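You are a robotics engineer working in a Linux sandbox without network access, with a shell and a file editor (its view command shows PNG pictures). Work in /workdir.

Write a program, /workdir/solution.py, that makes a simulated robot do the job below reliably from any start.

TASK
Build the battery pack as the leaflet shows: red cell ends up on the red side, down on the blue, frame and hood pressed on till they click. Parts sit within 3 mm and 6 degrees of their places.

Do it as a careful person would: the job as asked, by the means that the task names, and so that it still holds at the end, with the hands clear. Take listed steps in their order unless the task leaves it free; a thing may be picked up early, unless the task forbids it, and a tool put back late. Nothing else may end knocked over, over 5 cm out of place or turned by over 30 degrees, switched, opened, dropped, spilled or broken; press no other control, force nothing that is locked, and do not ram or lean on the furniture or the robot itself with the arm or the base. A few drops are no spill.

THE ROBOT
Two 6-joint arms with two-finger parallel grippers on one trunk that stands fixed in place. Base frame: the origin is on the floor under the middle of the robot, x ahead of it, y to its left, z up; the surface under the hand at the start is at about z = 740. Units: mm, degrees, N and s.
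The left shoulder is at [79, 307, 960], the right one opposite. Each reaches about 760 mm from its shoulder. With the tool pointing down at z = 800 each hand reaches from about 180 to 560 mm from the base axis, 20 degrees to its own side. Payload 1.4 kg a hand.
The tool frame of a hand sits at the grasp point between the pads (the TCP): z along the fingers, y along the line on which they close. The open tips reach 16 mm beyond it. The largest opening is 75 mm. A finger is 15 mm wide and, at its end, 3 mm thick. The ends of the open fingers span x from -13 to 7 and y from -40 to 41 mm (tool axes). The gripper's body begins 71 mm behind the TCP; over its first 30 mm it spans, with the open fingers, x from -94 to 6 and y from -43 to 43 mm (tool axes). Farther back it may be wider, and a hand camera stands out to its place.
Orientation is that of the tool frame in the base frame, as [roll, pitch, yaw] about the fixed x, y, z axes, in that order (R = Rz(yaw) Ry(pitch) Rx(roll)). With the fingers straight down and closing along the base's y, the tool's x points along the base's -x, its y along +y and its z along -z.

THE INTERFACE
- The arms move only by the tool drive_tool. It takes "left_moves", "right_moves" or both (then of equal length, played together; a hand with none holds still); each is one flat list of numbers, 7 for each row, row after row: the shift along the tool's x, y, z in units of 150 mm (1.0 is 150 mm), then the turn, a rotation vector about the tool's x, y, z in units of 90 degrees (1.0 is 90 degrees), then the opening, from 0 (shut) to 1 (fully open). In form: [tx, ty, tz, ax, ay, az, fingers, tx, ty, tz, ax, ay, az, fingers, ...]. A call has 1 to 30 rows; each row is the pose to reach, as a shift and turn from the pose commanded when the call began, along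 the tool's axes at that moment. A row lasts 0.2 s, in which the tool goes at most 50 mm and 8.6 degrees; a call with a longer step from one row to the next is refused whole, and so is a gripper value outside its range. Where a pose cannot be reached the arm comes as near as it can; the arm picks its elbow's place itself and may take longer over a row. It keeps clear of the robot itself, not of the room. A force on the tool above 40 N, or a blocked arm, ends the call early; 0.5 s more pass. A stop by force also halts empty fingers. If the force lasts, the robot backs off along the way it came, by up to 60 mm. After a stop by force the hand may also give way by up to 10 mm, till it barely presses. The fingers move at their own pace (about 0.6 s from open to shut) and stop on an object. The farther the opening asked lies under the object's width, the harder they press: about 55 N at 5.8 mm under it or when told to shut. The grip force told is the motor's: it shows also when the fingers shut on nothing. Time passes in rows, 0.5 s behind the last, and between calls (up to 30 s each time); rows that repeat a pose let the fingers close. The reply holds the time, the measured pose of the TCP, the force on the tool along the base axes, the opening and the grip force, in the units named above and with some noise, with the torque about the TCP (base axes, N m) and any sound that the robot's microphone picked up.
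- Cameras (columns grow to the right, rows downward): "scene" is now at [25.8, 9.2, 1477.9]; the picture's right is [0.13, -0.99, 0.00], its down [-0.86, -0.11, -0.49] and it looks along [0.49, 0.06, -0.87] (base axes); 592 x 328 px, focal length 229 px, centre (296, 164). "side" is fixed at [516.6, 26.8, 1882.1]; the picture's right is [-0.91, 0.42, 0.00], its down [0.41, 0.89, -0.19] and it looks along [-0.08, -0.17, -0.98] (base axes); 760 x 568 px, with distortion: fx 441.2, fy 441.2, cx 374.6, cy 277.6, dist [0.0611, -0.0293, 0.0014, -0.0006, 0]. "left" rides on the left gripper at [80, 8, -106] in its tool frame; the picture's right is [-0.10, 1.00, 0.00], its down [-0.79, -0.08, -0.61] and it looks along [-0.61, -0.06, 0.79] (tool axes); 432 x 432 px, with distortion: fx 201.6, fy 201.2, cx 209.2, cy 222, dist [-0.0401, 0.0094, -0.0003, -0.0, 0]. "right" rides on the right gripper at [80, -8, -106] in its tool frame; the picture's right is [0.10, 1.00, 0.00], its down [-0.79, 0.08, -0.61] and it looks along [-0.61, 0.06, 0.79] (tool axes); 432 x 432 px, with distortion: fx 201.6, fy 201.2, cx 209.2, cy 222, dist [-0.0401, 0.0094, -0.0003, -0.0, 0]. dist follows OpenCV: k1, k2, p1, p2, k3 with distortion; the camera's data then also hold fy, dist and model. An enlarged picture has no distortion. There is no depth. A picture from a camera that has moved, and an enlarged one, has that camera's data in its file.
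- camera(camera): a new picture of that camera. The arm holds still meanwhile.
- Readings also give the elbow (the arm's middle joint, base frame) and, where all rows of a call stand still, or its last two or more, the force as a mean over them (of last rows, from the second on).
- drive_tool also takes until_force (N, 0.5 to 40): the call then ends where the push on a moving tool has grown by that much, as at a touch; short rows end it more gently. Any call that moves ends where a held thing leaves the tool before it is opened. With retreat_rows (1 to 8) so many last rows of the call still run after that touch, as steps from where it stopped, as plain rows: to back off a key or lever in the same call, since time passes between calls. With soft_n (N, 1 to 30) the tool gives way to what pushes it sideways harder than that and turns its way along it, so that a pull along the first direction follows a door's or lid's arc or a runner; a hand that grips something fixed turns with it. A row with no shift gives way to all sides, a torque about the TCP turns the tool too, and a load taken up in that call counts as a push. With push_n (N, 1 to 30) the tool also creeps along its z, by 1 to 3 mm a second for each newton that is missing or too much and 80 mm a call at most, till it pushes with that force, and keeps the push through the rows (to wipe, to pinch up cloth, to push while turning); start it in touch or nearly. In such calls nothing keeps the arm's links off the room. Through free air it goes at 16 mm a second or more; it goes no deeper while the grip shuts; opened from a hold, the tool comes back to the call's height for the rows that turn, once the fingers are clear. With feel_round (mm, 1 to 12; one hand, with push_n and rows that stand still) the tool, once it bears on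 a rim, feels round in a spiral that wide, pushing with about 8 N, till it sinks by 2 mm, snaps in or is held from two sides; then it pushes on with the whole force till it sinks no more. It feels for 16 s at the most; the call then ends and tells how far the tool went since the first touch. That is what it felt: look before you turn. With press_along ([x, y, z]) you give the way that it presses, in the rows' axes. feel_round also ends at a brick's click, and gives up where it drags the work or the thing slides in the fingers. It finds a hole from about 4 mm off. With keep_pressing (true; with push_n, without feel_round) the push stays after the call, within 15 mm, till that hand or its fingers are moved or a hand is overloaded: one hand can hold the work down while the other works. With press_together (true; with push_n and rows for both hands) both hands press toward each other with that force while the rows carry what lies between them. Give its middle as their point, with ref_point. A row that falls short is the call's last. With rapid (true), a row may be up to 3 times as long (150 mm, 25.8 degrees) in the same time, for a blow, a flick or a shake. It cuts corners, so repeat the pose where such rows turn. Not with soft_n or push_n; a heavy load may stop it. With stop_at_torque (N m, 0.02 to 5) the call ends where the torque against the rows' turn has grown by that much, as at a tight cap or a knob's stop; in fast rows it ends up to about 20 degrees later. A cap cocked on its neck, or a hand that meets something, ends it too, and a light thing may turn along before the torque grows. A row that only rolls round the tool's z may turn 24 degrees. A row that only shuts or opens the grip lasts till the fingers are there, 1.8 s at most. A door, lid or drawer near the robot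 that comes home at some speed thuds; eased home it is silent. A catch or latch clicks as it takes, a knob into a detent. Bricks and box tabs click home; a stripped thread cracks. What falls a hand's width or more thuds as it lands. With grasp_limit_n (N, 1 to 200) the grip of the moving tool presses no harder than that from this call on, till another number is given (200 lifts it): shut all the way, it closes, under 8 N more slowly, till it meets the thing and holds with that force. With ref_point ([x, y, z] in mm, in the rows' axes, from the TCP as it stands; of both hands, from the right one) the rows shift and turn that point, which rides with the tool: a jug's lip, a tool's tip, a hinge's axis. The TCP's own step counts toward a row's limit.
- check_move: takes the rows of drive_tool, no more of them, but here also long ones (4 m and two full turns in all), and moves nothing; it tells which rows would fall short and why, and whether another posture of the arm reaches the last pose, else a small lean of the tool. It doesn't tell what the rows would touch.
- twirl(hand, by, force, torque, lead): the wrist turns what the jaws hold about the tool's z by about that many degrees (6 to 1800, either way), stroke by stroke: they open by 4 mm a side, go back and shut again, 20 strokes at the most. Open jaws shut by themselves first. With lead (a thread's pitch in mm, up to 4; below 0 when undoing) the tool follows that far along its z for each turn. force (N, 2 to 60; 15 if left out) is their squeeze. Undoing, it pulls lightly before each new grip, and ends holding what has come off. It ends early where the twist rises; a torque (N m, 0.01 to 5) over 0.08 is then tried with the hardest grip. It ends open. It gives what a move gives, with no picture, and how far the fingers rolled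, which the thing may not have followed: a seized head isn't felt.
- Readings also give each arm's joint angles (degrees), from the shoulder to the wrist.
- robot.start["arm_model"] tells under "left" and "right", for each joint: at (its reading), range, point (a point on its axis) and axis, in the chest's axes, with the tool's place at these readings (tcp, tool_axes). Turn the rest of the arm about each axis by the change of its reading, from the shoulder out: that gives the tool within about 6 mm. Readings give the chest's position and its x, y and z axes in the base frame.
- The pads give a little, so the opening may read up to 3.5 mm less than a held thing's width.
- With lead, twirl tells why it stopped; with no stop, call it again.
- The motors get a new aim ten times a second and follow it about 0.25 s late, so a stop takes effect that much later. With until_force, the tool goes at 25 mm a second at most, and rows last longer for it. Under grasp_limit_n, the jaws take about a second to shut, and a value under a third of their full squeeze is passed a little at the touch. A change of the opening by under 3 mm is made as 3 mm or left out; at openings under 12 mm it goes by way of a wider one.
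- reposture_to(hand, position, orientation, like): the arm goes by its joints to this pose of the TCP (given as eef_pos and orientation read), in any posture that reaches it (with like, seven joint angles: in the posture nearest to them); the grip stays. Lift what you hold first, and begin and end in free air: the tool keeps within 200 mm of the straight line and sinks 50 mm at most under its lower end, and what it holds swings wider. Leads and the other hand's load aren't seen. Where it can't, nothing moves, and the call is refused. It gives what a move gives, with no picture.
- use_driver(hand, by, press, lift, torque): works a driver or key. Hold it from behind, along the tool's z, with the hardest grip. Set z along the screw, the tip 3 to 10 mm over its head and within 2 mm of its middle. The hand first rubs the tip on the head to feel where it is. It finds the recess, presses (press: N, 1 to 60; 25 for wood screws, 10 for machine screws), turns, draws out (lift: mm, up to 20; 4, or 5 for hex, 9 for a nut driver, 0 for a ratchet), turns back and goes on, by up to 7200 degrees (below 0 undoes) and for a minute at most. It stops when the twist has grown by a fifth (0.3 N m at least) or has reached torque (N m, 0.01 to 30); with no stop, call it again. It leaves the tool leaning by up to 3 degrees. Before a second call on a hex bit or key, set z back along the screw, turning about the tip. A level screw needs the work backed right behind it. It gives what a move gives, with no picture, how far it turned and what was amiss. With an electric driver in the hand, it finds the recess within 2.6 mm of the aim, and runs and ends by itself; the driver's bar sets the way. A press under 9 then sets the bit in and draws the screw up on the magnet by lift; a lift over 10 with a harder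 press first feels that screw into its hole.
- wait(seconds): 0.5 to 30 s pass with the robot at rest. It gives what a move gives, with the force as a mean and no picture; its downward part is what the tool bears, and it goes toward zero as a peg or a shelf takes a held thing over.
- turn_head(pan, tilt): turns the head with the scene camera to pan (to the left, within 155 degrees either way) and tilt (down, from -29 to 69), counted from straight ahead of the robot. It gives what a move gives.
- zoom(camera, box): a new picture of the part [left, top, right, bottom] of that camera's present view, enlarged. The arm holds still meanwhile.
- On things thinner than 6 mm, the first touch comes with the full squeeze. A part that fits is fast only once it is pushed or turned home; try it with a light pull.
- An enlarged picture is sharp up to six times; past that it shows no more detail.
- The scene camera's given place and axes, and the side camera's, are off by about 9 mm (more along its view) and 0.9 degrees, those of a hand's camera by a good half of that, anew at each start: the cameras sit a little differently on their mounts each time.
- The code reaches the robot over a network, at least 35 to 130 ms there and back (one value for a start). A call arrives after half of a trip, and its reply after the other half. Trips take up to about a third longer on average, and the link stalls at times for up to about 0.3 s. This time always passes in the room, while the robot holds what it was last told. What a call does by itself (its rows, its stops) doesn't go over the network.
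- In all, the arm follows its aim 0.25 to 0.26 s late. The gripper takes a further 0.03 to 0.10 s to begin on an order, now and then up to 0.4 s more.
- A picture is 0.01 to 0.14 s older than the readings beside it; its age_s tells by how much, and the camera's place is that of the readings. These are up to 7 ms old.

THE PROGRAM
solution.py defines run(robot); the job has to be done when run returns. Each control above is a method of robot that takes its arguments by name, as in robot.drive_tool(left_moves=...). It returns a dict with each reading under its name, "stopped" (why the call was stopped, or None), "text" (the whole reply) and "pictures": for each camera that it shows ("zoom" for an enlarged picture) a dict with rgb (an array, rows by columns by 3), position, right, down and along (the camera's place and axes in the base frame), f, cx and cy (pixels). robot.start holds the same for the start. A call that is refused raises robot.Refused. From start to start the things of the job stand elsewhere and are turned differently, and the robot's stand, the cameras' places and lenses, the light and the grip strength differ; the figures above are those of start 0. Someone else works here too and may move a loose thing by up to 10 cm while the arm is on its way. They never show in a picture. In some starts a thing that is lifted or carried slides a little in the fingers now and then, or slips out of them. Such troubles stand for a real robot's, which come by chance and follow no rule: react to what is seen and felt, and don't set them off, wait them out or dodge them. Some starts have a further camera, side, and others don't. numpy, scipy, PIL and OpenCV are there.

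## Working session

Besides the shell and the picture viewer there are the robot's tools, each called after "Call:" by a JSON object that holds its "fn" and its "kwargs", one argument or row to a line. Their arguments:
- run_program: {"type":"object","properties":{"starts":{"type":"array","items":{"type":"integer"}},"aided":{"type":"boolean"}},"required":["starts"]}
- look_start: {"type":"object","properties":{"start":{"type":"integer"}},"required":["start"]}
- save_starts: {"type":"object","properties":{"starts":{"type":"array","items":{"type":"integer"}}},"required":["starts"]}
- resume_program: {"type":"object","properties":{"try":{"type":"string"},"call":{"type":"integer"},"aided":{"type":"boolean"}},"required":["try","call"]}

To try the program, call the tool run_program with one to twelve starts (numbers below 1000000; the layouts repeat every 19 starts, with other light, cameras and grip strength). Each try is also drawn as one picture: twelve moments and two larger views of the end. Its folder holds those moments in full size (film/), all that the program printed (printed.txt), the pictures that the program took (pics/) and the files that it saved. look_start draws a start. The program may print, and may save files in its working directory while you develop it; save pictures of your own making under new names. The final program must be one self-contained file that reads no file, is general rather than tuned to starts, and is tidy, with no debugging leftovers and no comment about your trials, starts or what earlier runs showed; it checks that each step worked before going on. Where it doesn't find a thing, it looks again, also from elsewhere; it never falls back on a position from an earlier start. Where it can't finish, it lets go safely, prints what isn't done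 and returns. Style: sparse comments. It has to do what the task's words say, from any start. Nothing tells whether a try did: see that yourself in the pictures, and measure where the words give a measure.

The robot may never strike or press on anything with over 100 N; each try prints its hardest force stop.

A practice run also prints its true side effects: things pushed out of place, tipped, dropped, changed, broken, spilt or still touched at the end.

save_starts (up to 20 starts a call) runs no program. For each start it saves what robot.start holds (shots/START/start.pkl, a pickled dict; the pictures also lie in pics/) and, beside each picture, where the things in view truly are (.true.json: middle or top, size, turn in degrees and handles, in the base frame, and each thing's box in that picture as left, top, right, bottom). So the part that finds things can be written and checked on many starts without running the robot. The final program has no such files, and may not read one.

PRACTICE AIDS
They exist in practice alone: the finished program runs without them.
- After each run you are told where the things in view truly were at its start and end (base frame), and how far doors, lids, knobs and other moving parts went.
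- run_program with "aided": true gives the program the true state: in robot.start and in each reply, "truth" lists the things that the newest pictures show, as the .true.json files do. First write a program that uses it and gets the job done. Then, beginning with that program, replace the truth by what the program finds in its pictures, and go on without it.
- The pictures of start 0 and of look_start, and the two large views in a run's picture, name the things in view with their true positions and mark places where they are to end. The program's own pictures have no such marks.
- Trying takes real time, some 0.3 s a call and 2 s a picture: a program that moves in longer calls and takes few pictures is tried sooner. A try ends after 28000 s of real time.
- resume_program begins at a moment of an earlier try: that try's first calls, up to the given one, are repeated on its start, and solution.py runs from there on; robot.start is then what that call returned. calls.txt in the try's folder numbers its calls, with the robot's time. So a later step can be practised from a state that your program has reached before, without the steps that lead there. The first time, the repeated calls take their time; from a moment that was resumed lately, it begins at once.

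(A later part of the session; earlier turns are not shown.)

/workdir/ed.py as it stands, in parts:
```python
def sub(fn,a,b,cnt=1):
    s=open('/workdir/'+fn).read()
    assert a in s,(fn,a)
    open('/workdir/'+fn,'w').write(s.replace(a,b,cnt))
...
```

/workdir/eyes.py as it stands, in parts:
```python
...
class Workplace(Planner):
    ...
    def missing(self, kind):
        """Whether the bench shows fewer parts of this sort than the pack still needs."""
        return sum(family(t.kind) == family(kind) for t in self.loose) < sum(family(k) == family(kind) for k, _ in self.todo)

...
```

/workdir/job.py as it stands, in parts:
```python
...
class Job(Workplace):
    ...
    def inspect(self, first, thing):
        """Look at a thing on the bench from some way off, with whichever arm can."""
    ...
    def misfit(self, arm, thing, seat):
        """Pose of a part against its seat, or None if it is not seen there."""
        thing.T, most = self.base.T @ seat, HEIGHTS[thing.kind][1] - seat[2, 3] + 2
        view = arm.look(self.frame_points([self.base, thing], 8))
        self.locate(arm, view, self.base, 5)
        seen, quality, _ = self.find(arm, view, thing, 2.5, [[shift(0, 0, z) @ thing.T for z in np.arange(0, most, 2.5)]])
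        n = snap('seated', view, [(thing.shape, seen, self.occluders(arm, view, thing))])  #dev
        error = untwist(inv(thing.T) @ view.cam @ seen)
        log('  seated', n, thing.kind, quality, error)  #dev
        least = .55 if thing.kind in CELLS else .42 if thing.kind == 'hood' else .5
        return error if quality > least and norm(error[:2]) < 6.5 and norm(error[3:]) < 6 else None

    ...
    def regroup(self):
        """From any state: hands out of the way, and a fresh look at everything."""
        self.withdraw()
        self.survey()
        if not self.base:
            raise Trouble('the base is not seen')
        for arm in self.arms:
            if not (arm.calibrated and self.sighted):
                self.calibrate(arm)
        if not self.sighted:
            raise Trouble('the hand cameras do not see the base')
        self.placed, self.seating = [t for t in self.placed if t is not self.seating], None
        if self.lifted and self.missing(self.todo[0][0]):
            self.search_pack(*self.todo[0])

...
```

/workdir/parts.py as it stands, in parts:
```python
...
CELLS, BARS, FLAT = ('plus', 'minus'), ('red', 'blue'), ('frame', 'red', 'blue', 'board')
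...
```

View /workdir/runs/059_start141/film.png

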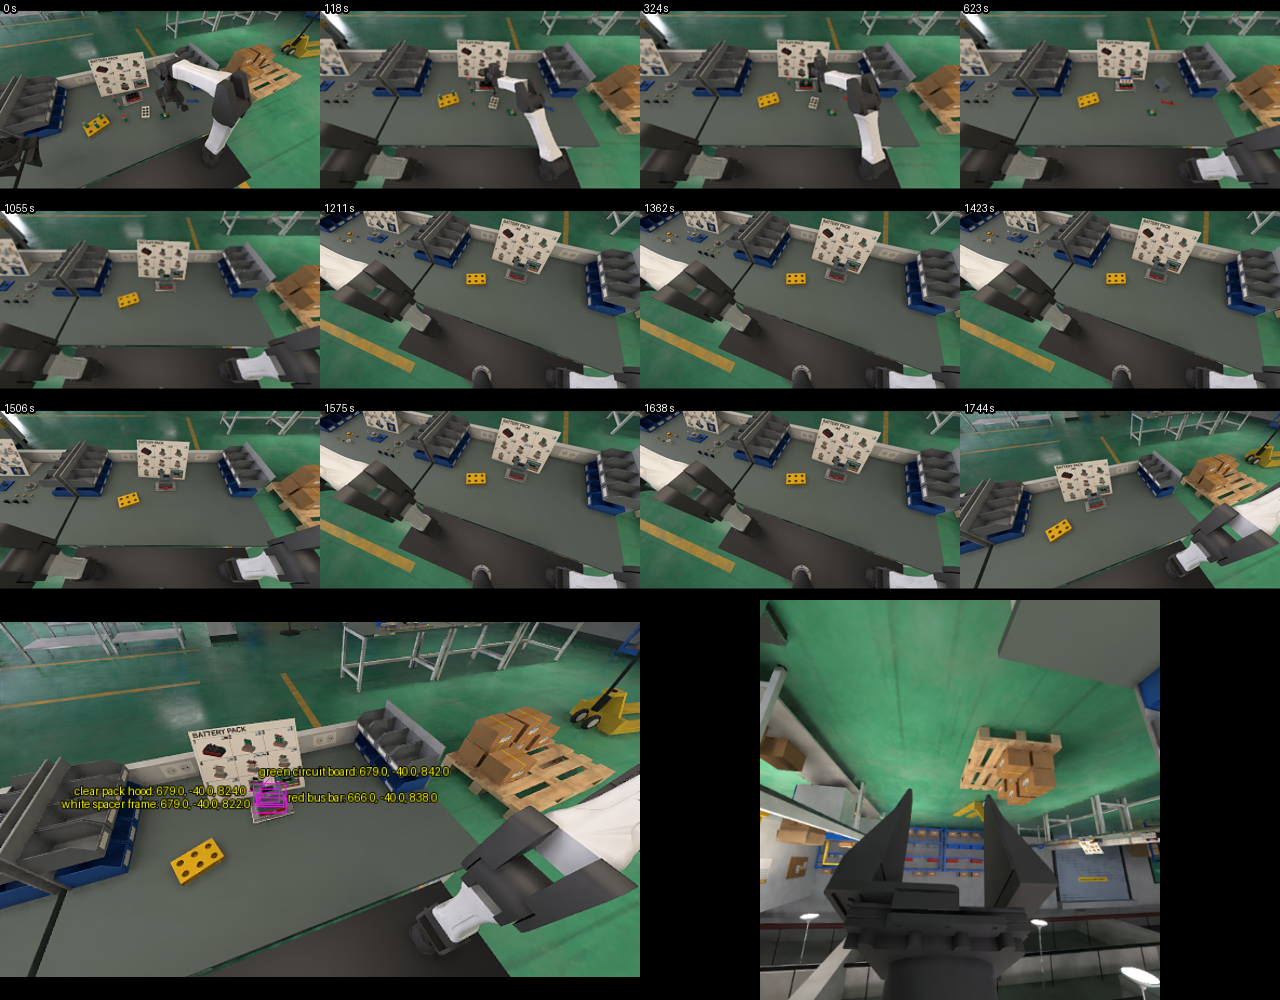

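```bash
cd /workdir; cat eyes.py; grep -v "LAG\| mv " runs/059_start141/log.txt | tail -60
```

```text
from arm import *  #dev

PARK = np.array([85, -10, 80, 75, 0, 0.])
# What the filter estimates: each arm's bias, the places of the base and of a loose thing, and the seat of a part in the fingers.
BIAS, BASE, LOOSE, HOLD = np.arange(18).reshape(2, 9), np.arange(18, 21), np.arange(21, 24), np.arange(24, 30)


def bias_doubt():
    """Covariance of an arm's bias. Hand down in front of the shoulder, the readings are right to some millimetres."""
    spread = np.diag([.7, 1.2, 1.2, 3.5, 2, 3, 4, 4, 2.5])
    spread[6:] -= jacobian(np.array([0, 25, 75, 80, 0, 0.]))[:3] @ spread[:6]
    return spread @ spread.T


def tipping(pivot, axis, angle):
    """Covariance of a pose that may be tipped by about that angle about an axis through the pivot."""
    way = np.r_[np.cross(pivot, axis) * DEG, axis] * angle
    return np.outer(way, way)


class Workplace(Planner):
    """Keeps the planner's knowledge up to date from the cameras."""

    def __init__(self, robot):
        super().__init__()
        self.robot, self.arms = robot, [Arm(robot, 'left'), Arm(robot, 'right')]
        self.todo, self.seating, self.refuted, self.setbacks = list(SEATS), None, [], 0
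        self.pairs, self.sighted, self.bench_map = {}, False, None
        self.doubt = block_diag(bias_doubt(), bias_doubt(), np.diag(np.r_[20, 20, 2, np.zeros(9)] ** 2))

    def other(self, arm):
        return self.arms[arm is self.arms[0]]

    def travel(self, arm, goal, opening=None):
        self.park(self.other(arm))
        self.move(arm, goal, opening)

    def beside(self, arm, plan, *args):
        """Plan for one arm with the other one's hand in the way."""
        other = self.other(arm)
        self.hands = [] if other.parked else [Thing('hand', other.tcp, gripper_shape(other.width, True))]
        self.hands += [Thing(other.held.kind, other.tcp @ inv(other.hold))] if other.held else []
        result, self.hands = plan(arm, *args), []
        return result

    def move(self, arm, goal, opening=None):
        for _ in range(2):
            if arm.unsure:
                arm.jump(arm.q)
            path = self.beside(arm, self.path, goal)
            if path is None:
                raise Trouble('there is no clear way for the %s arm' % arm.name)
            arm.sweep(path, opening)
            if not arm.unsure:
                return

    def park(self, arm):
        if not arm.parked:
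            q = PARK * (arm.side, 1, 1, 1, 1, 1)
            if self.base:
                self.move(arm, fk(arm.foot, q))
            else:
                arm.jump(q)
            arm.parked = True

    def head_view(self, pan, tilt):
        self.robot.turn_head(pan=pan, tilt=tilt)
        full = self.robot.camera(camera='scene')['pictures']['scene']
        view = View(full)
        uv = view.pixel(apply(inv(view.cam), grid((160, 870), (-660, 730), (TABLE, TABLE + 75))))
        lo, hi, size = np.maximum(uv.min(0), 0), np.minimum(uv.max(0), view.size), view.size * view.f / 800
        count = np.ceil((hi - lo - 6) / (size - 6)).astype(int)
        corners = grid(*(np.linspace(lo[i], hi[i] - size[i], count[i]) for i in (0, 1)), 0)[:, :2]
        tiles = [self.robot.zoom(camera='scene', box=np.r_[c, c + size].tolist())['pictures']['zoom'] for c in corners]
        pickle.dump((full, tiles), open('survey%d.pkl' % len(glob.glob('survey*')), 'wb'))  #dev
        log('  truth', len(glob.glob('survey*')) - 1, truths(self.robot.camera(camera='scene')))  #dev
        return View(stitch(full, tiles))

    def survey(self):
        """Find the base and all parts that are not yet in the pack."""
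        for arm in self.arms:
            self.park(arm)
            self.distrust(arm)
        kinds, best = [kind for kind, _ in self.todo] + ['holder'], []
        for pan, tilt in ((0, 55), (20, 62), (-20, 48)):
            survey = Survey(self.head_view(pan, tilt))
            if not self.base:
                self.base = survey.find_base()
                if not self.base:
                    continue
                self.walls, self.bench_map = survey.walls, survey.bench
                self.bench = cv2.convexHull(survey.xy[survey.bench].astype(np.float32))
            back = self.base.rough @ inv(self.base.T)
            pack = [Thing(t.kind, back @ t.T, t.shape) for t in [self.base] + self.placed]
            best = max(best, survey.find_parts(kinds, pack, self.refuted, kinds[0] if self.setbacks else None), key=len)
            if len(best) >= len(kinds) - bool(self.seating):
                break
        self.loose = best
        if HIDE: self.loose = [t for t in best if t.kind not in HIDE]  #dev
        self.share_cells()
        if self.base:
            self.align()
        log('survey', [(t.kind, np.round(t.centre).astype(int).tolist(), int(lean(t.T))) for t in self.loose])  #dev

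    def share_cells(self):
        """The cells are all alike: one that lies, or stands the wrong way up, goes to the row that lacks one."""
        lacking, spare = [kind for kind, _ in self.todo if kind in CELLS], []
        for cell in [t for t in self.loose if t.kind in CELLS]:
            if cell.kind in lacking and lean(cell.T) < 45:
                lacking.remove(cell.kind)
            else:
                spare.append(cell)
        for cell, kind in zip(spare, lacking):
            if cell.kind != kind:
                self.loose[self.loose.index(cell)] = cell.reversed()

    def missing(self, kind):
        """Whether the bench shows fewer parts of this sort than the pack still needs."""
        return sum(family(t.kind) == family(kind) for t in self.loose) < sum(family(k) == family(kind) for k, _ in self.todo)

    def search_by_hand(self, kind):
        """Look over the bench with the hand cameras for a part that the head camera does not show."""
        self.refuted = []
        for arm in self.arms:
            for azimuth in (-40 * arm.side, 10 * arm.side):
                if self.missing(kind):
                    self.travel(arm, pose(tool(azimuth, 0), arm.origin + rz(azimuth) @ (350, 0, -10)), 75)
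                    survey = Survey(arm.wide_view(), self.bench_map)
                    for thing in survey.find_parts([kind], [self.base] + self.placed + self.loose + self.walls, (), kind, 1.45):
                        thing.rough = None
                        self.loose.append(thing)
                        log('  found by hand', thing.kind, thing.centre, lean(thing.T), thing.note)  #dev
                    self.share_cells()

    def align(self):
        """Correct what the head camera saw by what the hand cameras have seen since."""
        self.pairs['base'] = (self.base.rough[:2, 3], self.base.T[:2, 3])
        head, hand = np.moveaxis(list(self.pairs.values()), 1, 0)

        def kernel(a, b):
            return 25 ** 2 + (a - head[0]) @ (b - head[0]).T * .02 ** 2
        weights = np.linalg.solve(kernel(head, head) + 9 * np.eye(len(head)), hand - head)
        for thing in self.loose + self.walls:
            if thing.rough is not None:
                thing.T = shift(*(kernel(thing.rough[None, :2, 3], head) @ weights)[0], 0) @ thing.rough

    def occluders(self, arm, view, thing):
        eye, far = inv(view.cam), norm(thing.centre - view.cam[:3, 3]) + 80
        out = [(t.shape, eye @ t.T) for t in [self.base] + self.placed + self.loose
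               if t is not thing and norm(t.centre - view.cam[:3, 3]) < far]
        return out + [(gripper_shape(each.width, each is not arm), eye @ each.tcp) for each in self.arms
                      if each is arm or not each.parked]

    @staticmethod
    def frame_points(things, margin):
        corners = np.vstack([apply(t.T, t.shape.corners() * ((.65, .7, 1) if t.kind == 'base' else 1)) for t in things])
        return (corners[:, None] + margin * np.r_[np.eye(3), -np.eye(3)]).reshape(-1, 3)

    def find(self, arm, view, thing, doubt, choices):
        """Fit a thing that lies within doubt mm of a pose in one of these lists; gives its pose in the camera's frame."""
        others, eye = self.occluders(arm, view, thing), inv(view.cam)
        middle = apply(eye, thing.centre)
        way, pixels, fits = middle / norm(middle), view.f / norm(middle), []
        spread = np.r_[[max(doubt, 3)] * 3, [2.5 if doubt > 5 or thing is arm.held else 1.5] * 3]

        def best_with(T, reach):
            """Fits are weighed by their number of edges, lest a pose win that hides most of them."""
            fit = refine(view, thing.shape, T, spread, others, reach)
            fits.append(((fit[1] - .42) * (len(visible(view, thing.shape, fit[0], others)[0]) if fit[1] > .42 else 1), fit))
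            return max(fits, key=lambda c: c[0])[1]
        for poses in choices:
            poses = [eye @ T for T in poses]
            if doubt > 5:
                rolls = (0, -3, 3) if doubt > 15 else (0,)
                poses = [shift(*way * d) @ twist(np.r_[0, 0, 0, way * roll]) @ T for T in poses for roll in rolls
                         for d in np.linspace(-doubt, doubt, 5 if doubt > 15 else 3) * .7]
            best = best_with(slide(view, thing.shape, poses, doubt * pixels, others), (9, 6, 4, 3) if doubt > 5 else (6, 4, 3))
            if best[1] > .66:
                return best
        for step in np.r_[np.eye(3), -np.eye(3)] * 7 if doubt > 5 else ():
            best = best_with(best[0] @ shift(*step), (6, 4, 3))
        return best

    def holder(self, thing):
        return next((arm for arm in self.arms if arm.held is thing), None)

    def swung(self, thing):
        """Lists of poses to try for a thing: as it is known, then turned ever farther about the fingers or on the bench."""
        arm = self.holder(thing)
        pivot = apply(arm.tcp, (0, 0, 11)) if arm else thing.centre

        def turned(axis, angles):
            return [shift(*pivot) @ twist(np.r_[0, 0, 0, axis * a]) @ shift(*-pivot) @ thing.T for a in angles]
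        choices = [[thing.T]] + ([[arm.tcp @ inv(arm.hop.grip)]] if arm else [])
        if thing.kind != 'base' and (thing.kind not in CELLS or not arm and lean(thing.T) > 30):
            choices += [turned(thing.T[:3, 2] if arm else np.eye(3)[2], (a, -a)) for a in (6, 12, 18, 24)]
        if arm:
            choices += [turned(arm.tcp[:3, 1], (a, -a)) for a in (7, 14, 22, 30)]
        return choices

    def find_handle(self, arm, hood):
        """From afar the hood's two ends look alike: turn it about if the handle shows at the other one."""
        view = arm.look(self.frame_points([hood], 25))
        seen = self.find(arm, view, hood, 18, self.swung(hood))[0]
        turn = shift(0, 0, 41.5) @ twist(np.r_[0, 0, 0, 180 * hood.T[2, :3]]) @ shift(0, 0, -41.5)
        others = self.occluders(arm, view, hood)
        shown = [refine(view, HANDLE, T, (2, 2, 2, .3, .3, .3), others + [(hood.shape, T)], (5, 3))[1] or .52
                 for T in (seen, seen @ turn)]
        log('  handle', snap('handle', view, [(hood.shape, seen)]), shown)  #dev
        if shown[1] > shown[0] + .08:
            hood.T = hood.T @ turn
            hood.rough = None if hood.rough is None else hood.rough @ turn

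    def carry_on(self):
        for arm in self.arms:
            if arm.held:
                arm.held.T = arm.tcp @ inv(arm.hold)

    def observe(self, arm, things, doubt):
        """Take a picture of these things, which lie within doubt mm of their known places; tells which were seen."""
        self.carry_on()
        view = arm.look(self.frame_points(things, max(doubt, 4)))
        self.carry_on()
        return [self.locate(arm, view, thing, doubt if thing is things[0] else min(doubt, 6)) for thing in things]

    def locate(self, arm, view, thing, doubt):
        seen, quality, information = self.find(arm, view, thing, doubt, self.swung(thing)[:None if doubt > 5 else 1])
        n = snap(thing.kind, view, [(thing.shape, seen, self.occluders(arm, view, thing))])  #dev
        log('  see', n, arm.name[0], thing.kind, 'q', quality, 'moved', untwist(inv(thing.T) @ view.cam @ seen))  #dev
        rough = thing.rough
        if quality < (.6 if thing.kind in CELLS else .42 if thing.kind == 'hood' else .5):
            return False
        place, sharp, tipped = view.cam @ seen, quality > .66, askew(thing.kind, thing.T)
        if (sharp or tipped) and thing in self.loose and not self.holder(thing):
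            propped = tipped or apply(place, thing.middle)[2] - thing.centre[2] > 9 or lean(place @ inv(thing.T)) > 10
            if propped or not self.learn(arm, thing, seen, information, 25):
                log('  PROPPED')  #dev
                thing.T, thing.rough = place, None
                return True
        elif not self.learn(arm, thing, seen, information):
            if not (sharp and thing is self.base and doubt > 5):
                return False
            self.distrust(arm, bias_doubt())
            if not self.learn(arm, thing, seen, information):
                return False
        view.cam = arm.tcp @ arm.mount
        self.carry_on()
        log('      offset', arm.bias, 'at', thing.T[:3, 3], 'left', untwist(inv(thing.T) @ view.cam @ seen), level=2)  #dev
        if thing is self.base and quality > .62:
            arm.trusted, self.sighted = arm.bias, True
        if thing is not self.base and rough is not None:
            if norm(thing.T[:2, 3] - rough[:2, 3] - self.base.T[:2, 3] + self.base.rough[:2, 3]) < 25:
                self.pairs[len(self.pairs)] = (rough[:2, 3], thing.T[:2, 3])
            thing.rough = None
        self.align()
        return True

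    def distrust(self, arm, more=0):
        """Fall back on the bias that the last good look at the base gave."""
        slots = BIAS[self.arms.index(arm)]
        log('  distrust', arm.name, arm.bias - arm.trusted, np.any(more))  #dev
        self.doubt[np.ix_(slots, slots)] += np.diag(arm.bias - arm.trusted) ** 2 + more
        arm.bias = arm.trusted

    def forget(self, slots, spread):
        self.doubt[slots], self.doubt[:, slots] = 0, 0
        self.doubt[slots, slots] = np.square(spread)

    @staticmethod
    def edge_on(thing, eye):
        """Seen nearly edge on, a flat part may seem tipped about its near edge; gives the covariance of that."""
        x, _, z = thing.shape.boxes[0][1]
        return tipping((x * np.sign(eye[0]), 0, z), (0, 1, 0), 7 * ramp((eye[2] - z) / norm(eye[:2]), .5, .25))

    @staticmethod
    def wobble(thing):
        """Covariance of how a loose thing rests; a cell may lean in the holder, and a bar on its side may seem rolled."""
        pivot, angle = ((0, 0, 62), 2.5) if thing.kind in CELLS and lean(thing.T) < 30 else (thing.middle, .5)
        up, roll = np.r_[thing.T[2, :3], 0, 0, 0], tipping(pivot, (0, 1, 0), 4 * (thing.kind in BARS and lean(thing.T) > 60))
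        return sum(tipping(pivot, axis, angle) for axis in thing.T[:2, :3]) + np.outer(up, up) * .5 ** 2 + roll

    def learn(self, arm, thing, seen, information, gate=60):
        """Kalman step from the pose of a thing in the arm's camera."""
        holder = self.holder(thing)
        self.forget(LOOSE, (50, 50, 30))
        for each, joints in zip(self.arms, BIAS[:, :6]):
            moved, each.seen_at = np.abs(each.q - each.seen_at), each.q
            self.doubt[joints, joints] += .03 ** 2
            if moved.max() > .03:
                self.doubt[joints, joints] += (.05 + np.minimum(moved, .5) * (.3, .1, .1, .15, .2, .2)) ** 2
                self.doubt[joints, joints] += min(.005 * norm(moved), .35) ** 2
                self.doubt[HOLD, HOLD] += np.square([.3, .15, .3, .5, .8, .5]) * bool(each.held)

        def tcp(each, x):
            more = x[BIAS[self.arms.index(each)]]
            return fk(each.foot + more[6:], each.q + each.offset + more[:6])

        def slid(T, x):
            return pose(rz(x[2]), T[:3, 3] + (x[0], x[1], 0)) @ pose(T[:3, :3])

        def hold(x):
            return holder.hold @ shift(0, 0, 11) @ twist(x[HOLD]) @ shift(0, 0, -11)

        def miss(x):
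            place = tcp(holder, x) @ inv(hold(x)) if holder else slid(thing.T, x[BASE if thing is self.base else LOOSE])
            return untwist(inv(place) @ tcp(arm, x) @ arm.mount @ seen)
        unit = np.eye(len(self.doubt))
        error = miss(unit[0] * 0)
        J = np.array([miss(step) - error for step in unit * .01]).T * 100
        ray = np.r_[inv(seen)[:3, 3] - thing.middle, 0, 0, 0]
        noise = np.linalg.inv(information) + np.diag([.15, .15, .15, .2, .2, .2]) ** 2 + np.outer(ray, ray) * .005 ** 2
        if holder is arm and thing.kind in FLAT:
            noise += self.edge_on(thing, inv(seen)[:3, 3])
        elif holder is arm and thing.kind == 'hood':
            noise += np.diag([1, .3, 3, .5, .5, 2.5]) ** 2  # its walls' inner edges show through
        elif not holder and thing is not self.base:
            noise += self.wobble(thing)
        S = np.linalg.inv(J @ self.doubt @ J.T + noise)
        if holder and error @ S @ error > 25:
            log('  SLIP', error @ S @ error)  #dev
            self.forget(HOLD, (8, 1, 8, 1.5, 15, 1.5) if thing.kind == 'hood' else (8, 2, 8, 8, 15, 8))
            S = np.linalg.inv(J @ self.doubt @ J.T + noise)
        log('      chi', error @ S @ error, level=2)  #dev
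        if error @ S @ error > gate:
            log('  GATE', error @ S @ error)  #dev
            return False
        gain = self.doubt @ J.T @ S
        x, keep = -gain @ error, unit - gain @ J
        self.doubt = keep @ self.doubt @ keep.T + gain @ noise @ gain.T
        if thing is not self.base and not holder:
            thing.T = slid(thing.T, x[LOOSE])
        if holder:
            holder.hold = hold(x)
        for each, slots in zip(self.arms, BIAS):
            each.bias = each.bias + x[slots]
        before, self.base.T = self.base.T, slid(self.base.T, x[BASE])
        for part in self.placed:
            part.T = self.base.T @ inv(before) @ part.T
        return True

    def calibrate(self, arm):
        """Find the camera's mount from the fingers, then the joint offsets from views of the base."""
        for x, y, z in ((290, 310, 190), (270, 200, 200), (300, 380, 210)):
            if not arm.calibrated:
                self.travel(arm, pose(tool(0, -12), (x, y * arm.side, TABLE + z)), 55)
                arm.find_mount()
        seen = 0
        for how in ((0, 15, 0), (-25, 30, 25), (25, 30, -25), (0, 35, 0), (10, 5, 0)):
            T = self.overlook(arm, self.base.centre, *how)
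            if seen < 3 and T is not None:
                self.travel(arm, T)
                seen += self.observe(arm, [self.base], 20 if seen else 45)[0]
        if not arm.calibrated:
            raise Trouble('the %s camera does not see its fingers' % arm.name)
TROUBLE no grip reaches the hood [1491.4] 
  distrust left [-0.    0.   -0.   -0.01  0.    0.06 -0.01 -0.06 -0.  ] False
  distrust right [ 0.    0.35  0.12  0.16  0.2  -0.19  0.06 -0.06 -0.36] False
  truth 11 []
survey [('holder', [578, 261, 751], 0), ('hood', [823, -39, 788], 150)]
  handle 25 [0.52, 0.52]
  see 26 r hood q 0.46 moved [ 7.21 -9.48  3.54 -3.1  -0.76 -3.2 ]
  PROPPED
TROUBLE no grip reaches the hood [1536.4] 
  distrust left [0. 0. 0. 0. 0. 0. 0. 0. 0.] False
  distrust right [0. 0. 0. 0. 0. 0. 0. 0. 0.] False
  truth 12 []
  truth 13 []
survey [('holder', [580, 263, 751], 0), ('hood', [843, -97, 800], 113)]
  handle 27 [0.52, 0.09713979059868155]
  see 28 r hood q 0.40 moved [-17.3    3.07  11.73  -7.1   -3.22  -0.55]
TROUBLE the hood is not where it was [1600.1] 
  distrust left [0. 0. 0. 0. 0. 0. 0. 0. 0.] False
  distrust right [0. 0. 0. 0. 0. 0. 0. 0. 0.] False
  truth 14 []
  truth 15 []
  truth 16 []
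survey [('holder', [578, 261, 751], 0)]
WATCH [-138.05 -194.87  210.93    1.  ] [ 12.09  46.55  55.98  37.89 -30.32 -31.58]
  see 29 r base q 0.72 moved [ 7.51  0.68 -3.48 -0.54 -1.1   1.  ]
      chi 2.53
      offset [-0.08 -0.49  0.11  0.43  0.13  1.56 -2.91 -0.42  0.5 ] at [674.2  -39.07 740.9 ] left [ 0.35  0.42 -0.37  0.03 -0.12  0.  ]
  see 30 r base q 0.72 moved [ 0.36  0.4  -0.31  0.05 -0.21 -0.01]
      chi 0.31
      offset [-0.07 -0.53  0.11  0.53  0.17  1.62 -2.51 -0.51  0.58] at [674.18 -39.21 740.9 ] left [ 0.2   0.22 -0.19  0.04 -0.12 -0.01]
  seated 31 hood 0.67 [ 0.73  0.27  1.59  0.32 -0.13 -0.71]
  see 32 r base q 0.74 moved [ 0.19  0.19 -0.18  0.04 -0.1   0.  ]
      chi 0.09
      offset [-0.07 -0.55  0.12  0.57  0.19  1.65 -2.37 -0.54  0.6 ] at [674.17 -39.25 740.9 ] left [ 0.13  0.14 -0.12  0.03 -0.07  0.  ]
  seated 33 hood 0.67 [ 0.69  0.28  1.63  0.36 -0.09 -0.74]
PRESS hood right [26.01 56.87 62.06  4.11 13.65  8.73] [1684.6]
  see 34 r base q 0.84 moved [ 3.41 -0.41  2.68  0.37 -0.45 -0.42]
      chi 1.10
      offset [ 0.09 -0.29  0.42  0.45  0.02  1.35 -2.79 -0.31  2.86] at [674.09 -38.91 740.9 ] left [ 0.18  0.05 -0.09  0.01 -0.05 -0.09]
  see 35 r base q 0.82 moved [ 2.11 -3.   -0.5  -0.   -0.2  -0.12]
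      chi 3.80
      offset [ 0.38 -0.32  0.54  0.42  0.02  1.41 -2.75 -0.23  3.64] at [674.05 -38.82 740.9 ] left [ 0.43  0.06 -0.16  0.02 -0.15  0.1 ]
   servo [ 2.52 -1.82  0.59] 0.64
  see 36 r base q 0.83 moved [ 0.79  0.15  0.36 -0.01 -0.22  0.02]
      chi 0.52
      offset [ 0.37 -0.32  0.63  0.43 -0.02  1.43 -2.67 -0.21  3.89] at [674.04 -38.8  740.9 ] left [ 0.3   0.06 -0.08 -0.02 -0.12  0.03]
   servo [0.98 0.16 1.6 ] 0.55
    push 2 moved [ 0.27  0.22 -0.95] clicks 0
    push 18 moved [ 4.14 -1.08 -0.2 ] clicks 0
  TEXT 1706.80 heard: snap
  TEXT 1706.80 stopped in row 11 (right hand): the arm was blocked (hand on something outside); the commanded pose is now the measured one
WATCH [-167.65  237.61  240.19    1.  ] [-17.04  38.13  65.57  33.95  25.9   27.38]
  see 37 l base q 0.58 moved [-0.24 -8.73  0.23 -0.9  -0.7  -1.6 ]
      chi 3.35
      offset [ 0.25 -0.26  0.12  1.65  0.38 -0.29  4.14  1.9   3.31] at [675.27 -38.08 740.9 ] left [ 0.19 -0.58 -0.25 -0.33 -0.15 -0.1 ]
  see 38 l base q 0.60 moved [ 0.22 -0.84 -0.28 -0.62 -0.22 -0.19]
      chi 1.78
      offset [ 0.19 -0.28  0.1   1.85  0.14 -0.25  4.71  1.46  4.38] at [675.29 -37.57 740.9 ] left [ 0.17 -0.45 -0.08 -0.38 -0.15 -0.11]
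  seated 39 hood 0.69 [ 0.44 -0.17 -0.9   1.04 -0.29 -1.48]
END 0 [1744.0] 1159.47
```

```bash
cd /workdir; cat survey.py
```

```text
from parts import *  #dev


def stitch(full, tiles):
    """One large picture from enlarged parts of the head camera's view."""
    f = tiles[0]['f']
    k = f / full['f']
    size = tuple(np.round(np.array(full['rgb'].shape[1::-1]) * k).astype(int))
    coarse = cv2.resize(full['rgb'], size, interpolation=cv2.INTER_LINEAR).astype(np.float32)
    out, cx, cy = coarse.copy(), full['cx'] * k, full['cy'] * k
    for tile in tiles:
        s = f / tile['f']
        M = np.array([[s, 0, cx - tile['cx'] * s], [0, s, cy - tile['cy'] * s]])
        part = cv2.warpAffine(tile['rgb'].astype(np.float32), M, size, borderValue=(-1e4,) * 3)
        ok = part[..., 0] >= 0
        out[ok] = part[ok] * np.median((coarse[ok] + 1) / (part[ok] + 1), axis=0)
    return dict(full, rgb=np.clip(out, 0, 255).astype(np.uint8), f=f, cx=cx, cy=cy)


def spread_out(spots, yaws, rest):
    poses = np.tile([pose(rz(a), (0, 0, TABLE)) @ rest for a in yaws], (len(spots), 1, 1, 1))
    poses[..., :2, 3] += np.asarray(spots)[:, None]
    return poses.reshape(-1, 4, 4)


def leeway(kind, T):
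    """Spread of a pose that may slide and turn on the bench, in the thing's own axes."""
    up = np.abs(T[2, :3]) > .7
    return np.full(6, 6.) if askew(kind, T) else np.r_[np.where(up, .3, 6), np.where(up, 6, .3)]


def family(kind):
    return 'cell' if kind in CELLS else kind


class Survey:
    """What one picture shows on the bench."""
    STEP = 4.
    # kind, way of resting, colour, height of that colour, size, turns to try, least score, colours if not the shape's
    SOUGHT = [('holder', UPRIGHT, 'yellow', 22, 90, range(0, 180, 4), .55),
              ('frame', UPRIGHT, 'white', 12, 60, range(0, 180, 4), .5),
              ('board', UPRIGHT, 'green', 3, 50, range(0, 360, 6), .45),
              ('red', UPRIGHT, 'red', 8, 50, range(0, 360, 4), .55),
              ('blue', UPRIGHT, 'blue', 8, 50, range(0, 360, 4), .55),
              ('hood', HOOD_LYING, 'clear', 32, 70, range(0, 360, 10), .5),
              ('hood', UPRIGHT, 'clear', 42, 70, range(0, 180, 10), .5),
              ('hood', HOOD_ON_END, 'clear', 54, 70, range(0, 360, 10), .5),
              ('hood', HOOD_ON_HANDLE, 'clear', 52, 70, range(0, 360, 10), .5),
              ('plus', UPRIGHT, 'green', 30, 20, [0], .55),
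              ('minus', UPRIGHT, 'green', 45, 20, [0], .5),
              ('plus', CELL_LYING, 'green', 12, 30, range(0, 360, 10), .55, lying_cell_colours())]
    SOUGHT += [(kind, rest, kind, 16, 40, range(0, 360, 4), .55, fallen_bar_colours(kind, up))
               for kind in BARS for up, rest in BAR_FALLEN.items()]

    def __init__(self, view, bench=None):
        self.view, self.eye = view, inv(view.cam)
        xs, ys = np.arange(130, 900, self.STEP), np.arange(-800, 820, self.STEP)
        self.xy = grid(xs, ys, 0)[:, :2].reshape(len(xs), -1, 2)
        middle = (np.abs(self.xy - (400, 0)) < (170, 400)).all(2) & (self.plan(view.level, 0) > 0)
        self.maps = view.colours(np.median(self.plan(view.img, 0)[middle], axis=0))
        self.bench = bench
        if bench is None:
            self.find_bench()

    def find_bench(self):
        bare = cv2.morphologyEx((self.plan(self.maps['bench'], 0) > .5).astype(np.uint8), cv2.MORPH_OPEN, np.ones((5, 5)))
        label = cv2.connectedComponents(bare, connectivity=4)[1]
        largest = label == np.bincount(label[label > 0]).argmax()
        self.walls = self.find_leaflet() + self.find_bins()
        hull = cv2.convexHull(cv2.findNonZero(largest.astype(np.uint8)))
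        self.bench = cv2.fillConvexPoly(np.zeros_like(bare), hull, 1) > 0
        for wall in self.walls:
            self.bench &= ~self.covered(wall, 0)

    def plan(self, img, z):
        """The picture as a plan of the level z over the bench."""
        uv = self.view.pixel(apply(self.eye, np.dstack([self.xy, np.full(self.xy.shape[:2], TABLE + z)])))
        return (self.view.sample(img, uv).T * self.view.inside(uv, 0).T).T

    def covered(self, thing, z):
        X = np.c_[self.xy.reshape(-1, 2), np.full(self.xy[..., 0].size, TABLE + z)]
        eye = self.view.cam[:3, 3]
        beyond = eye + (X - eye) * (eye[2] - TABLE + 9) / (eye[2] - TABLE - z)
        back = inv(thing.T)
        return thing.shape.hides(apply(back, eye), apply(back, beyond), 2).reshape(self.xy.shape[:2])

    def blobs(self, colour, least):
        mask = cv2.morphologyEx((self.plan(self.maps[colour], 0) > .4).astype(np.uint8), cv2.MORPH_CLOSE, np.ones((3, 3)))
        n, label, stats, _ = cv2.connectedComponentsWithStats(mask)
        return [self.xy[label == i] for i in range(1, n) if stats[i, 4] * self.STEP ** 2 > least]

    def find_leaflet(self):
        found = [b for b in self.blobs('white', 7000) if b[:, 0].max() > 880 and abs(b[:, 1].mean()) < 450]
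        if not found:
            return []
        blob = max(found, key=len)
        foot = np.array([(blob[blob[:, 1] == y, 0].min(), y) for y in np.unique(blob[:, 1])])
        slope, x0 = max(((s, x - s * y) for s in np.arange(-.3, .3, .01) for x, y in foot[::6]),
                        key=lambda line: (np.abs(foot[:, 0] - line[0] * foot[:, 1] - line[1]) < 5).sum())
        ys = foot[np.abs(foot[:, 0] - slope * foot[:, 1] - x0) < 7, 1]
        middle, half = (ys.min() + ys.max()) / 2, max(np.ptp(ys) / 2, 420 - np.ptp(ys) / 2) + 4
        s = Shape()
        s.box(0, 200, -half, half, -10, 300, '')
        return [Thing('wall', pose(rz(-np.arctan(slope) / DEG) @ ry(24), (x0 + slope * middle, middle, TABLE)), s)]

    def find_bins(self):
        walls = []
        for side in (-1, 1):
            found = [b for b in self.blobs('blue', 4000) if side * b[:, 1].mean() > 250]
            if found:
                blob = np.vstack(found)
                x, y = np.percentile(blob[:, 0], .5) - 4, side * (np.percentile(side * blob[:, 1], 1) - 4)
                s = Shape()
                for back, top in ((0, 85), (20, 175), (120, 240)):
                    s.box(0, 500, side * back, side * 350, 0, top, '')
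                walls.append(Thing('wall', shift(x, y, TABLE), s))
        return walls

    def search(self, taken, kind, rest, colour, height, size, yaws, least, colours=None):
        """The best places for one way that a part can rest, each with its score."""
        colours, k = colours or SHAPES[kind], int(size / self.STEP) | 1
        level = self.plan(self.maps[colour], height)
        dense = cv2.blur(level, (k, k)) * self.bench * (cv2.blur(level, (31, 31)) < (.4 if kind in CELLS else 2))
        for other in taken:
            if other.kind not in ('holder', 'hood') or other.kind == kind:
                dense = dense * ~self.covered(Thing(other.kind, other.T, other.shape.above(20 * (other.kind == 'base'))), height)
        peak = (dense > .08) & (dense > (.35 if kind in CELLS else .75) * cv2.dilate(dense, np.ones((k, k))))
        spots = self.xy[peak][np.argsort(-dense[peak])[:1500]]
        if not len(spots):
            return []
        poses, found = spread_out(spots, yaws, rest), []
        score = np.concatenate([painted(self.view, self.maps, colours, self.eye @ poses[i:i + 4000])
                                for i in range(0, len(poses), 4000)])
        spots, turn = np.repeat(spots, len(yaws), 0), np.arange(len(score)) % len(yaws)
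        for _ in range(12 if kind in CELLS else 1):
            if score.max() < least:
                break
            near = norm(spots - spots[score.argmax()]) < size * .7
            for sector in [turn // 3 == j for j in range(len(yaws) // 3)] if kind == 'hood' else [True]:
                T = poses[np.where(near & sector, score, -1).argmax()]
                found.append(self.fit(kind, T, colours))
                found += [self.fit(kind, perch, colours, bonus) for perch, bonus in self.perches(Thing(kind, T), taken)]
            score[near] = -1
        tipped = askew(kind, rest)
        return [(score - .05 * tipped, thing) for score, thing in found if askew(kind, thing.T) == tipped]

    def perches(self, thing, supports):
        """Where else along its line of sight a thing may rest: on the holder, the hood or the base's plate."""
        ray = self.view.cam[:3, 3] - thing.centre
        for support in supports:
            top = 10 if support.kind == 'base' else apply(support.T, support.shape.corners())[:, 2].max() - TABLE
            pocket = support.kind == 'holder' and thing.kind in CELLS and lean(thing.T) < 45
            step = ray * (4 if pocket else top) / ray[2]
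            under = apply(inv(support.T), np.r_[(thing.centre + step)[:2], TABLE + top - 1])
            if support.kind in ('holder', 'hood', 'base') and support.shape.distance(under) <= 0:
                yield shift(*step) @ thing.T, .1 * (support.kind != 'hood')

    def fit(self, kind, rest, colours, bonus=0):
        shape = SHAPES[kind]

        def lowered(T):
            """Moved along the line of sight to the level that it was sought at."""
            ray = apply(T, np.mean(shape.bounds(), 0))
            return shift(*ray * (underside(kind, rest) - underside(kind, self.view.cam @ T)) / (self.view.cam[2, :3] @ ray)) @ T
        T = lowered(slide(self.view, shape, [self.eye @ rest], 14 if kind == 'hood' else 6))
        T, quality, _ = refine(self.view, shape, T, leeway(kind, rest), reach=(6, 4, 3))
        T = lowered(T)
        thing = Thing(kind, self.view.cam @ T)
        thing.note = (quality, painted(self.view, self.maps, colours, T[None])[0])  #dev
        score = quality + min(1, painted(self.view, self.maps, colours, T[None])[0]) + bonus
        return score * (quality > (.45 if kind in CELLS else .25)), thing

    def find_base(self):
        found = self.search([], 'base', UPRIGHT, 'black', 44, 60, range(-180, 180, 6), .6)
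        return found[0][1] if found and found[0][0] > 1 else None

    def find_parts(self, kinds, taken, refuted=(), fallen=None, least=1.1):
        """The listed things, as far as they are seen beside the base and the others taken; a fallen kind may lie propped up."""
        self.all = []  #dev
        found, sought = [], list(self.SOUGHT)
        for kind, rest, colour, height, *more in self.SOUGHT:
            if family(kind) == family(fallen) and rest is LOWEST[kind]:
                sought += [(kind, tipped, colour, height + 10, *more) for tipped in propped_up(kind)]
        for group in ({'holder'}, {'hood'}, {'cell', *FLAT}):
            wanted, chosen = [family(kind) for kind in kinds if family(kind) in group], []
            candidates = [(score - .15 * sum(thing.is_like(t) for t in refuted), thing)
                          for how in sought if family(how[0]) in wanted for score, thing in self.search(taken + found, *how)]
            self.all += candidates  #dev
            for score, thing in sorted(candidates, key=lambda c: -c[0]):
                needed = max(least - .12 * (thing.kind == 'hood'), 1.2 * (thing.kind in CELLS))
                claimed = ((np.abs(apply(inv(taken[0].T), thing.centre)[:2]) < (36, 60)).all() or
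                           any(family(t.kind) == family(thing.kind) and norm(t.centre - thing.centre) < 19 for t in taken) or
                           any(self.overlap(thing, rival) for rival in chosen))
                if score > needed and family(thing.kind) in wanted and not claimed:
                    wanted.remove(family(thing.kind))
                    chosen.append(thing)
            found += chosen
        return found

    def overlap(self, thing, other):
        back, eye = inv(other.T), self.view.cam[:3, 3]
        return other.shape.hides(apply(back, eye), apply(back, [eye + (thing.centre - eye) * 1.2]), 0)[0]
```

```bash
cd /workdir; python3 - <<'E'
from ed import *
import inspect, ed
print(inspect.getsource(ed))
E
cat build.py; cat lint.py
```

```text
def sub(fn,a,b,cnt=1):
    s=open('/workdir/'+fn).read()
    assert a in s,(fn,a)
    open('/workdir/'+fn,'w').write(s.replace(a,b,cnt))
def between(fn,a,b,new):
    s=open('/workdir/'+fn).read();i=s.index(a);j=s.index(b,i) if b else len(s)
    open('/workdir/'+fn,'w').write(s[:i]+new+s[j:])

import sys,re
final=len(sys.argv)>1 and sys.argv[1]=='final'
out=[]
for m in 'kin vis parts survey plan arm eyes job'.split():
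    lines=open(f'/workdir/{m}.py').read().split('\n')
    lines=[l for l in lines if not re.match(r'from \w+ import \*  #dev',l) and not (final and l.endswith('#dev'))]
    out.append('\n'.join(lines).strip('\n'))
    if m=='kin' and not final: out.append("import sys,glob;sys.path.insert(0,'/workdir')\nfrom trace_ import *\nimport traceback;STOP=SKIP=FROM=ONLY=HIDE=LIFTED=0;DROP={};DROPPED=[];DROPAT=(.3,.8);PLAN={}\n"+';'.join(sys.argv[2:])+"\nglobals().update(PLAN.get(int(os.getcwd().split('start')[-1]),{}) if 'start' in os.getcwd() else {})")
open('/workdir/solution.py','w').write('\n\n\n'.join(out)+'\n')
import ast,builtins,re
src=open('/workdir/solution.py').read()
tree=ast.parse(src)
ns={}
exec(compile(src,'solution','exec'),ns)
def names(n,ctx): return {x.id for x in ast.walk(n) if isinstance(x,ast.Name) and isinstance(x.ctx,ctx)}
tops=[n for n in tree.body if isinstance(n,ast.FunctionDef)]+[m for n in tree.body if isinstance(n,ast.ClassDef) for m in n.body if isinstance(m,ast.FunctionDef)]
for f in tops:
    st,ld=names(f,ast.Store),names(f,ast.Load)
    args={a.arg for x in ast.walk(f) if isinstance(x,ast.arguments) for a in x.args+x.kwonlyargs+[y for y in (x.vararg,x.kwarg) if y]}
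    defs={x.name for x in ast.walk(f) if isinstance(x,(ast.FunctionDef,ast.ExceptHandler))}
    for k in (st|args)-ld-{'_','self'}: print('unused',k,'in',f.name)
    for k in ld-st-args-defs-set(ns)-set(dir(builtins)): print('UNDEFINED',k,'in',f.name)
words=re.findall(r'\w+',src)
for n in ast.walk(tree):
    if isinstance(n,(ast.FunctionDef,ast.ClassDef)) and words.count(n.name)<2 and n.name not in('run','__init__'): print('unused def',n.name)
for k in ns:
    if not k.startswith('__') and words.count(k)<2 and k!='run': print('unused name',k)
stores={n.attr for n in ast.walk(tree) if isinstance(n,ast.Attribute) and isinstance(n.ctx,ast.Store)}
loads={n.attr for n in ast.walk(tree) if isinstance(n,ast.Attribute) and isinstance(n.ctx,ast.Load)}
print('attrs never read',stores-loads)
for i,l in enumerate(src.split('\n')):
    if len(l)>130: print(i+1,len(l),l)
print('dev words',[w for w in ('log(','snap(','pickle','open(','glob','#dev','truth') if w in src])
```

```bash
cd /workdir; python3 - <<'E'
from ed import *
sub('job.py',"""        self.placed, self.seating = [t for t in self.placed if t is not self.seating], None
        if self.lifted and self.missing(self.todo[0][0]):
""","""        released = self.seating in self.placed
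        self.placed, self.seating = [t for t in self.placed if t is not self.seating], None
        if released or self.lifted and self.missing(self.todo[0][0]):
""")
E
grep -n "class Thing" -A32 parts.py plan.py | head -60
```

```text
parts.py:213:class Thing:
parts.py-214-    def __init__(self, kind, T, shape=None):
parts.py-215-        self.kind, self.T, self.shape = kind, T, shape or SHAPES[kind]
parts.py-216-        self.rough = T  # where the head camera saw it; None once a hand camera has
parts.py-217-        self.middle = np.mean(self.shape.bounds(), 0)
parts.py-218-
parts.py-219-    @property
parts.py-220-    def centre(self):
parts.py-221-        return apply(self.T, self.middle)
parts.py-222-
parts.py-223-    def is_like(self, other):
parts.py-224-        return self.kind == other.kind and norm(self.centre - other.centre) < 15 and self.T[:3, 2] @ other.T[:3, 2] > .9
parts.py-225-
parts.py-226-    def reversed(self):
parts.py-227-        """The same cell, taken for one of the other row."""
parts.py-228-        return Thing(CELLS[self.kind == CELLS[0]], self.T @ pose(rx(180), (0, 0, 70)))
```

```bash
cd /workdir; grep -h "seated [0-9]* hood" runs/*/log.txt | awk '{print $4}' | sort -n | awk '{a[NR]=$1} END{print NR; for(i=1;i<=25;i++) printf "%s ", a[i]; print ""; print a[int(NR/2)]}'; grep "seated [0-9]* hood 0.[0-4]" runs/*/log.txt
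```

```text
138
0.52 0.54 0.56 0.56 0.56 0.56 0.59 0.59 0.59 0.59 0.60 0.60 0.60 0.60 0.61 0.61 0.61 0.61 0.62 0.62 0.62 0.62 0.63 0.63 0.63 
0.66
```

```bash
cd /workdir; python3 - <<'E'
from ed import *
sub('job.py',"""        released = self.seating in self.placed
        self.placed, self.seating = [t for t in self.placed if t is not self.seating], None
        if released or self.lifted and self.missing(self.todo[0][0]):
""","""        covered = self.seating in self.placed and self.seating.kind == 'hood'  # from afar it seems to lie behind the pack
        self.placed, self.seating = [t for t in self.placed if t is not self.seating], None
        if covered or self.lifted and self.missing(self.todo[0][0]):
""")
sub('job.py',"least = .55 if thing.kind in CELLS else .42 if thing.kind == 'hood' else .5\n        return error","least = .55 if thing.kind in CELLS else .47 if thing.kind == 'hood' else .5\n        return error")
E
python3 build.py final; python3 lint.py; mkdir -p old/v060; cp kin.py vis.py parts.py survey.py plan.py arm.py eyes.py job.py old/v060/; cp solution.py old/final_060.py; wc solution.py; grep -n "#" solution.py
```

```text
attrs never read set()
dev words []
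  2272  15112 113597 solution.py
13:STIFFNESS = np.array([80, 80, 80, 10, 10, 10]) * 1000 * DEG ** 2  # N mm for a degree squared
377:# Part frames: x across, y along, z up from the underside. The pack's frame lies on the bench, blue side at +x.
590:        self.rough = T  # where the head camera saw it; None once a hand camera has
640:    # kind, way of resting, colour, height of that colour, size, turns to try, least score, colours if not the shape's
804:# Heights of a part's underside over the bench: clear of the pack, meeting its guides, let go.
810:# Where a fingertip may bear on a part to draw it along, and how far it draws.
1279:PLAY = np.array([.3, .5, .5, .6, .35, .3])  # degrees by which a joint trails its command
1500:# What the filter estimates: each arm's bias, the places of the base and of a loose thing, and the seat of a part in the fingers.
1800:            noise += np.diag([1, .3, 3, .5, .5, 2.5]) ** 2  # its walls' inner edges show through
1840:# Where the fingertips press on a part: height over its underside, and their opening.
1933:            return  # at full stretch the arm sways: the stroke has to be planned anew
2220:        covered = self.seating in self.placed and self.seating.kind == 'hood'  # from afar it seems to lie behind the pack
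```

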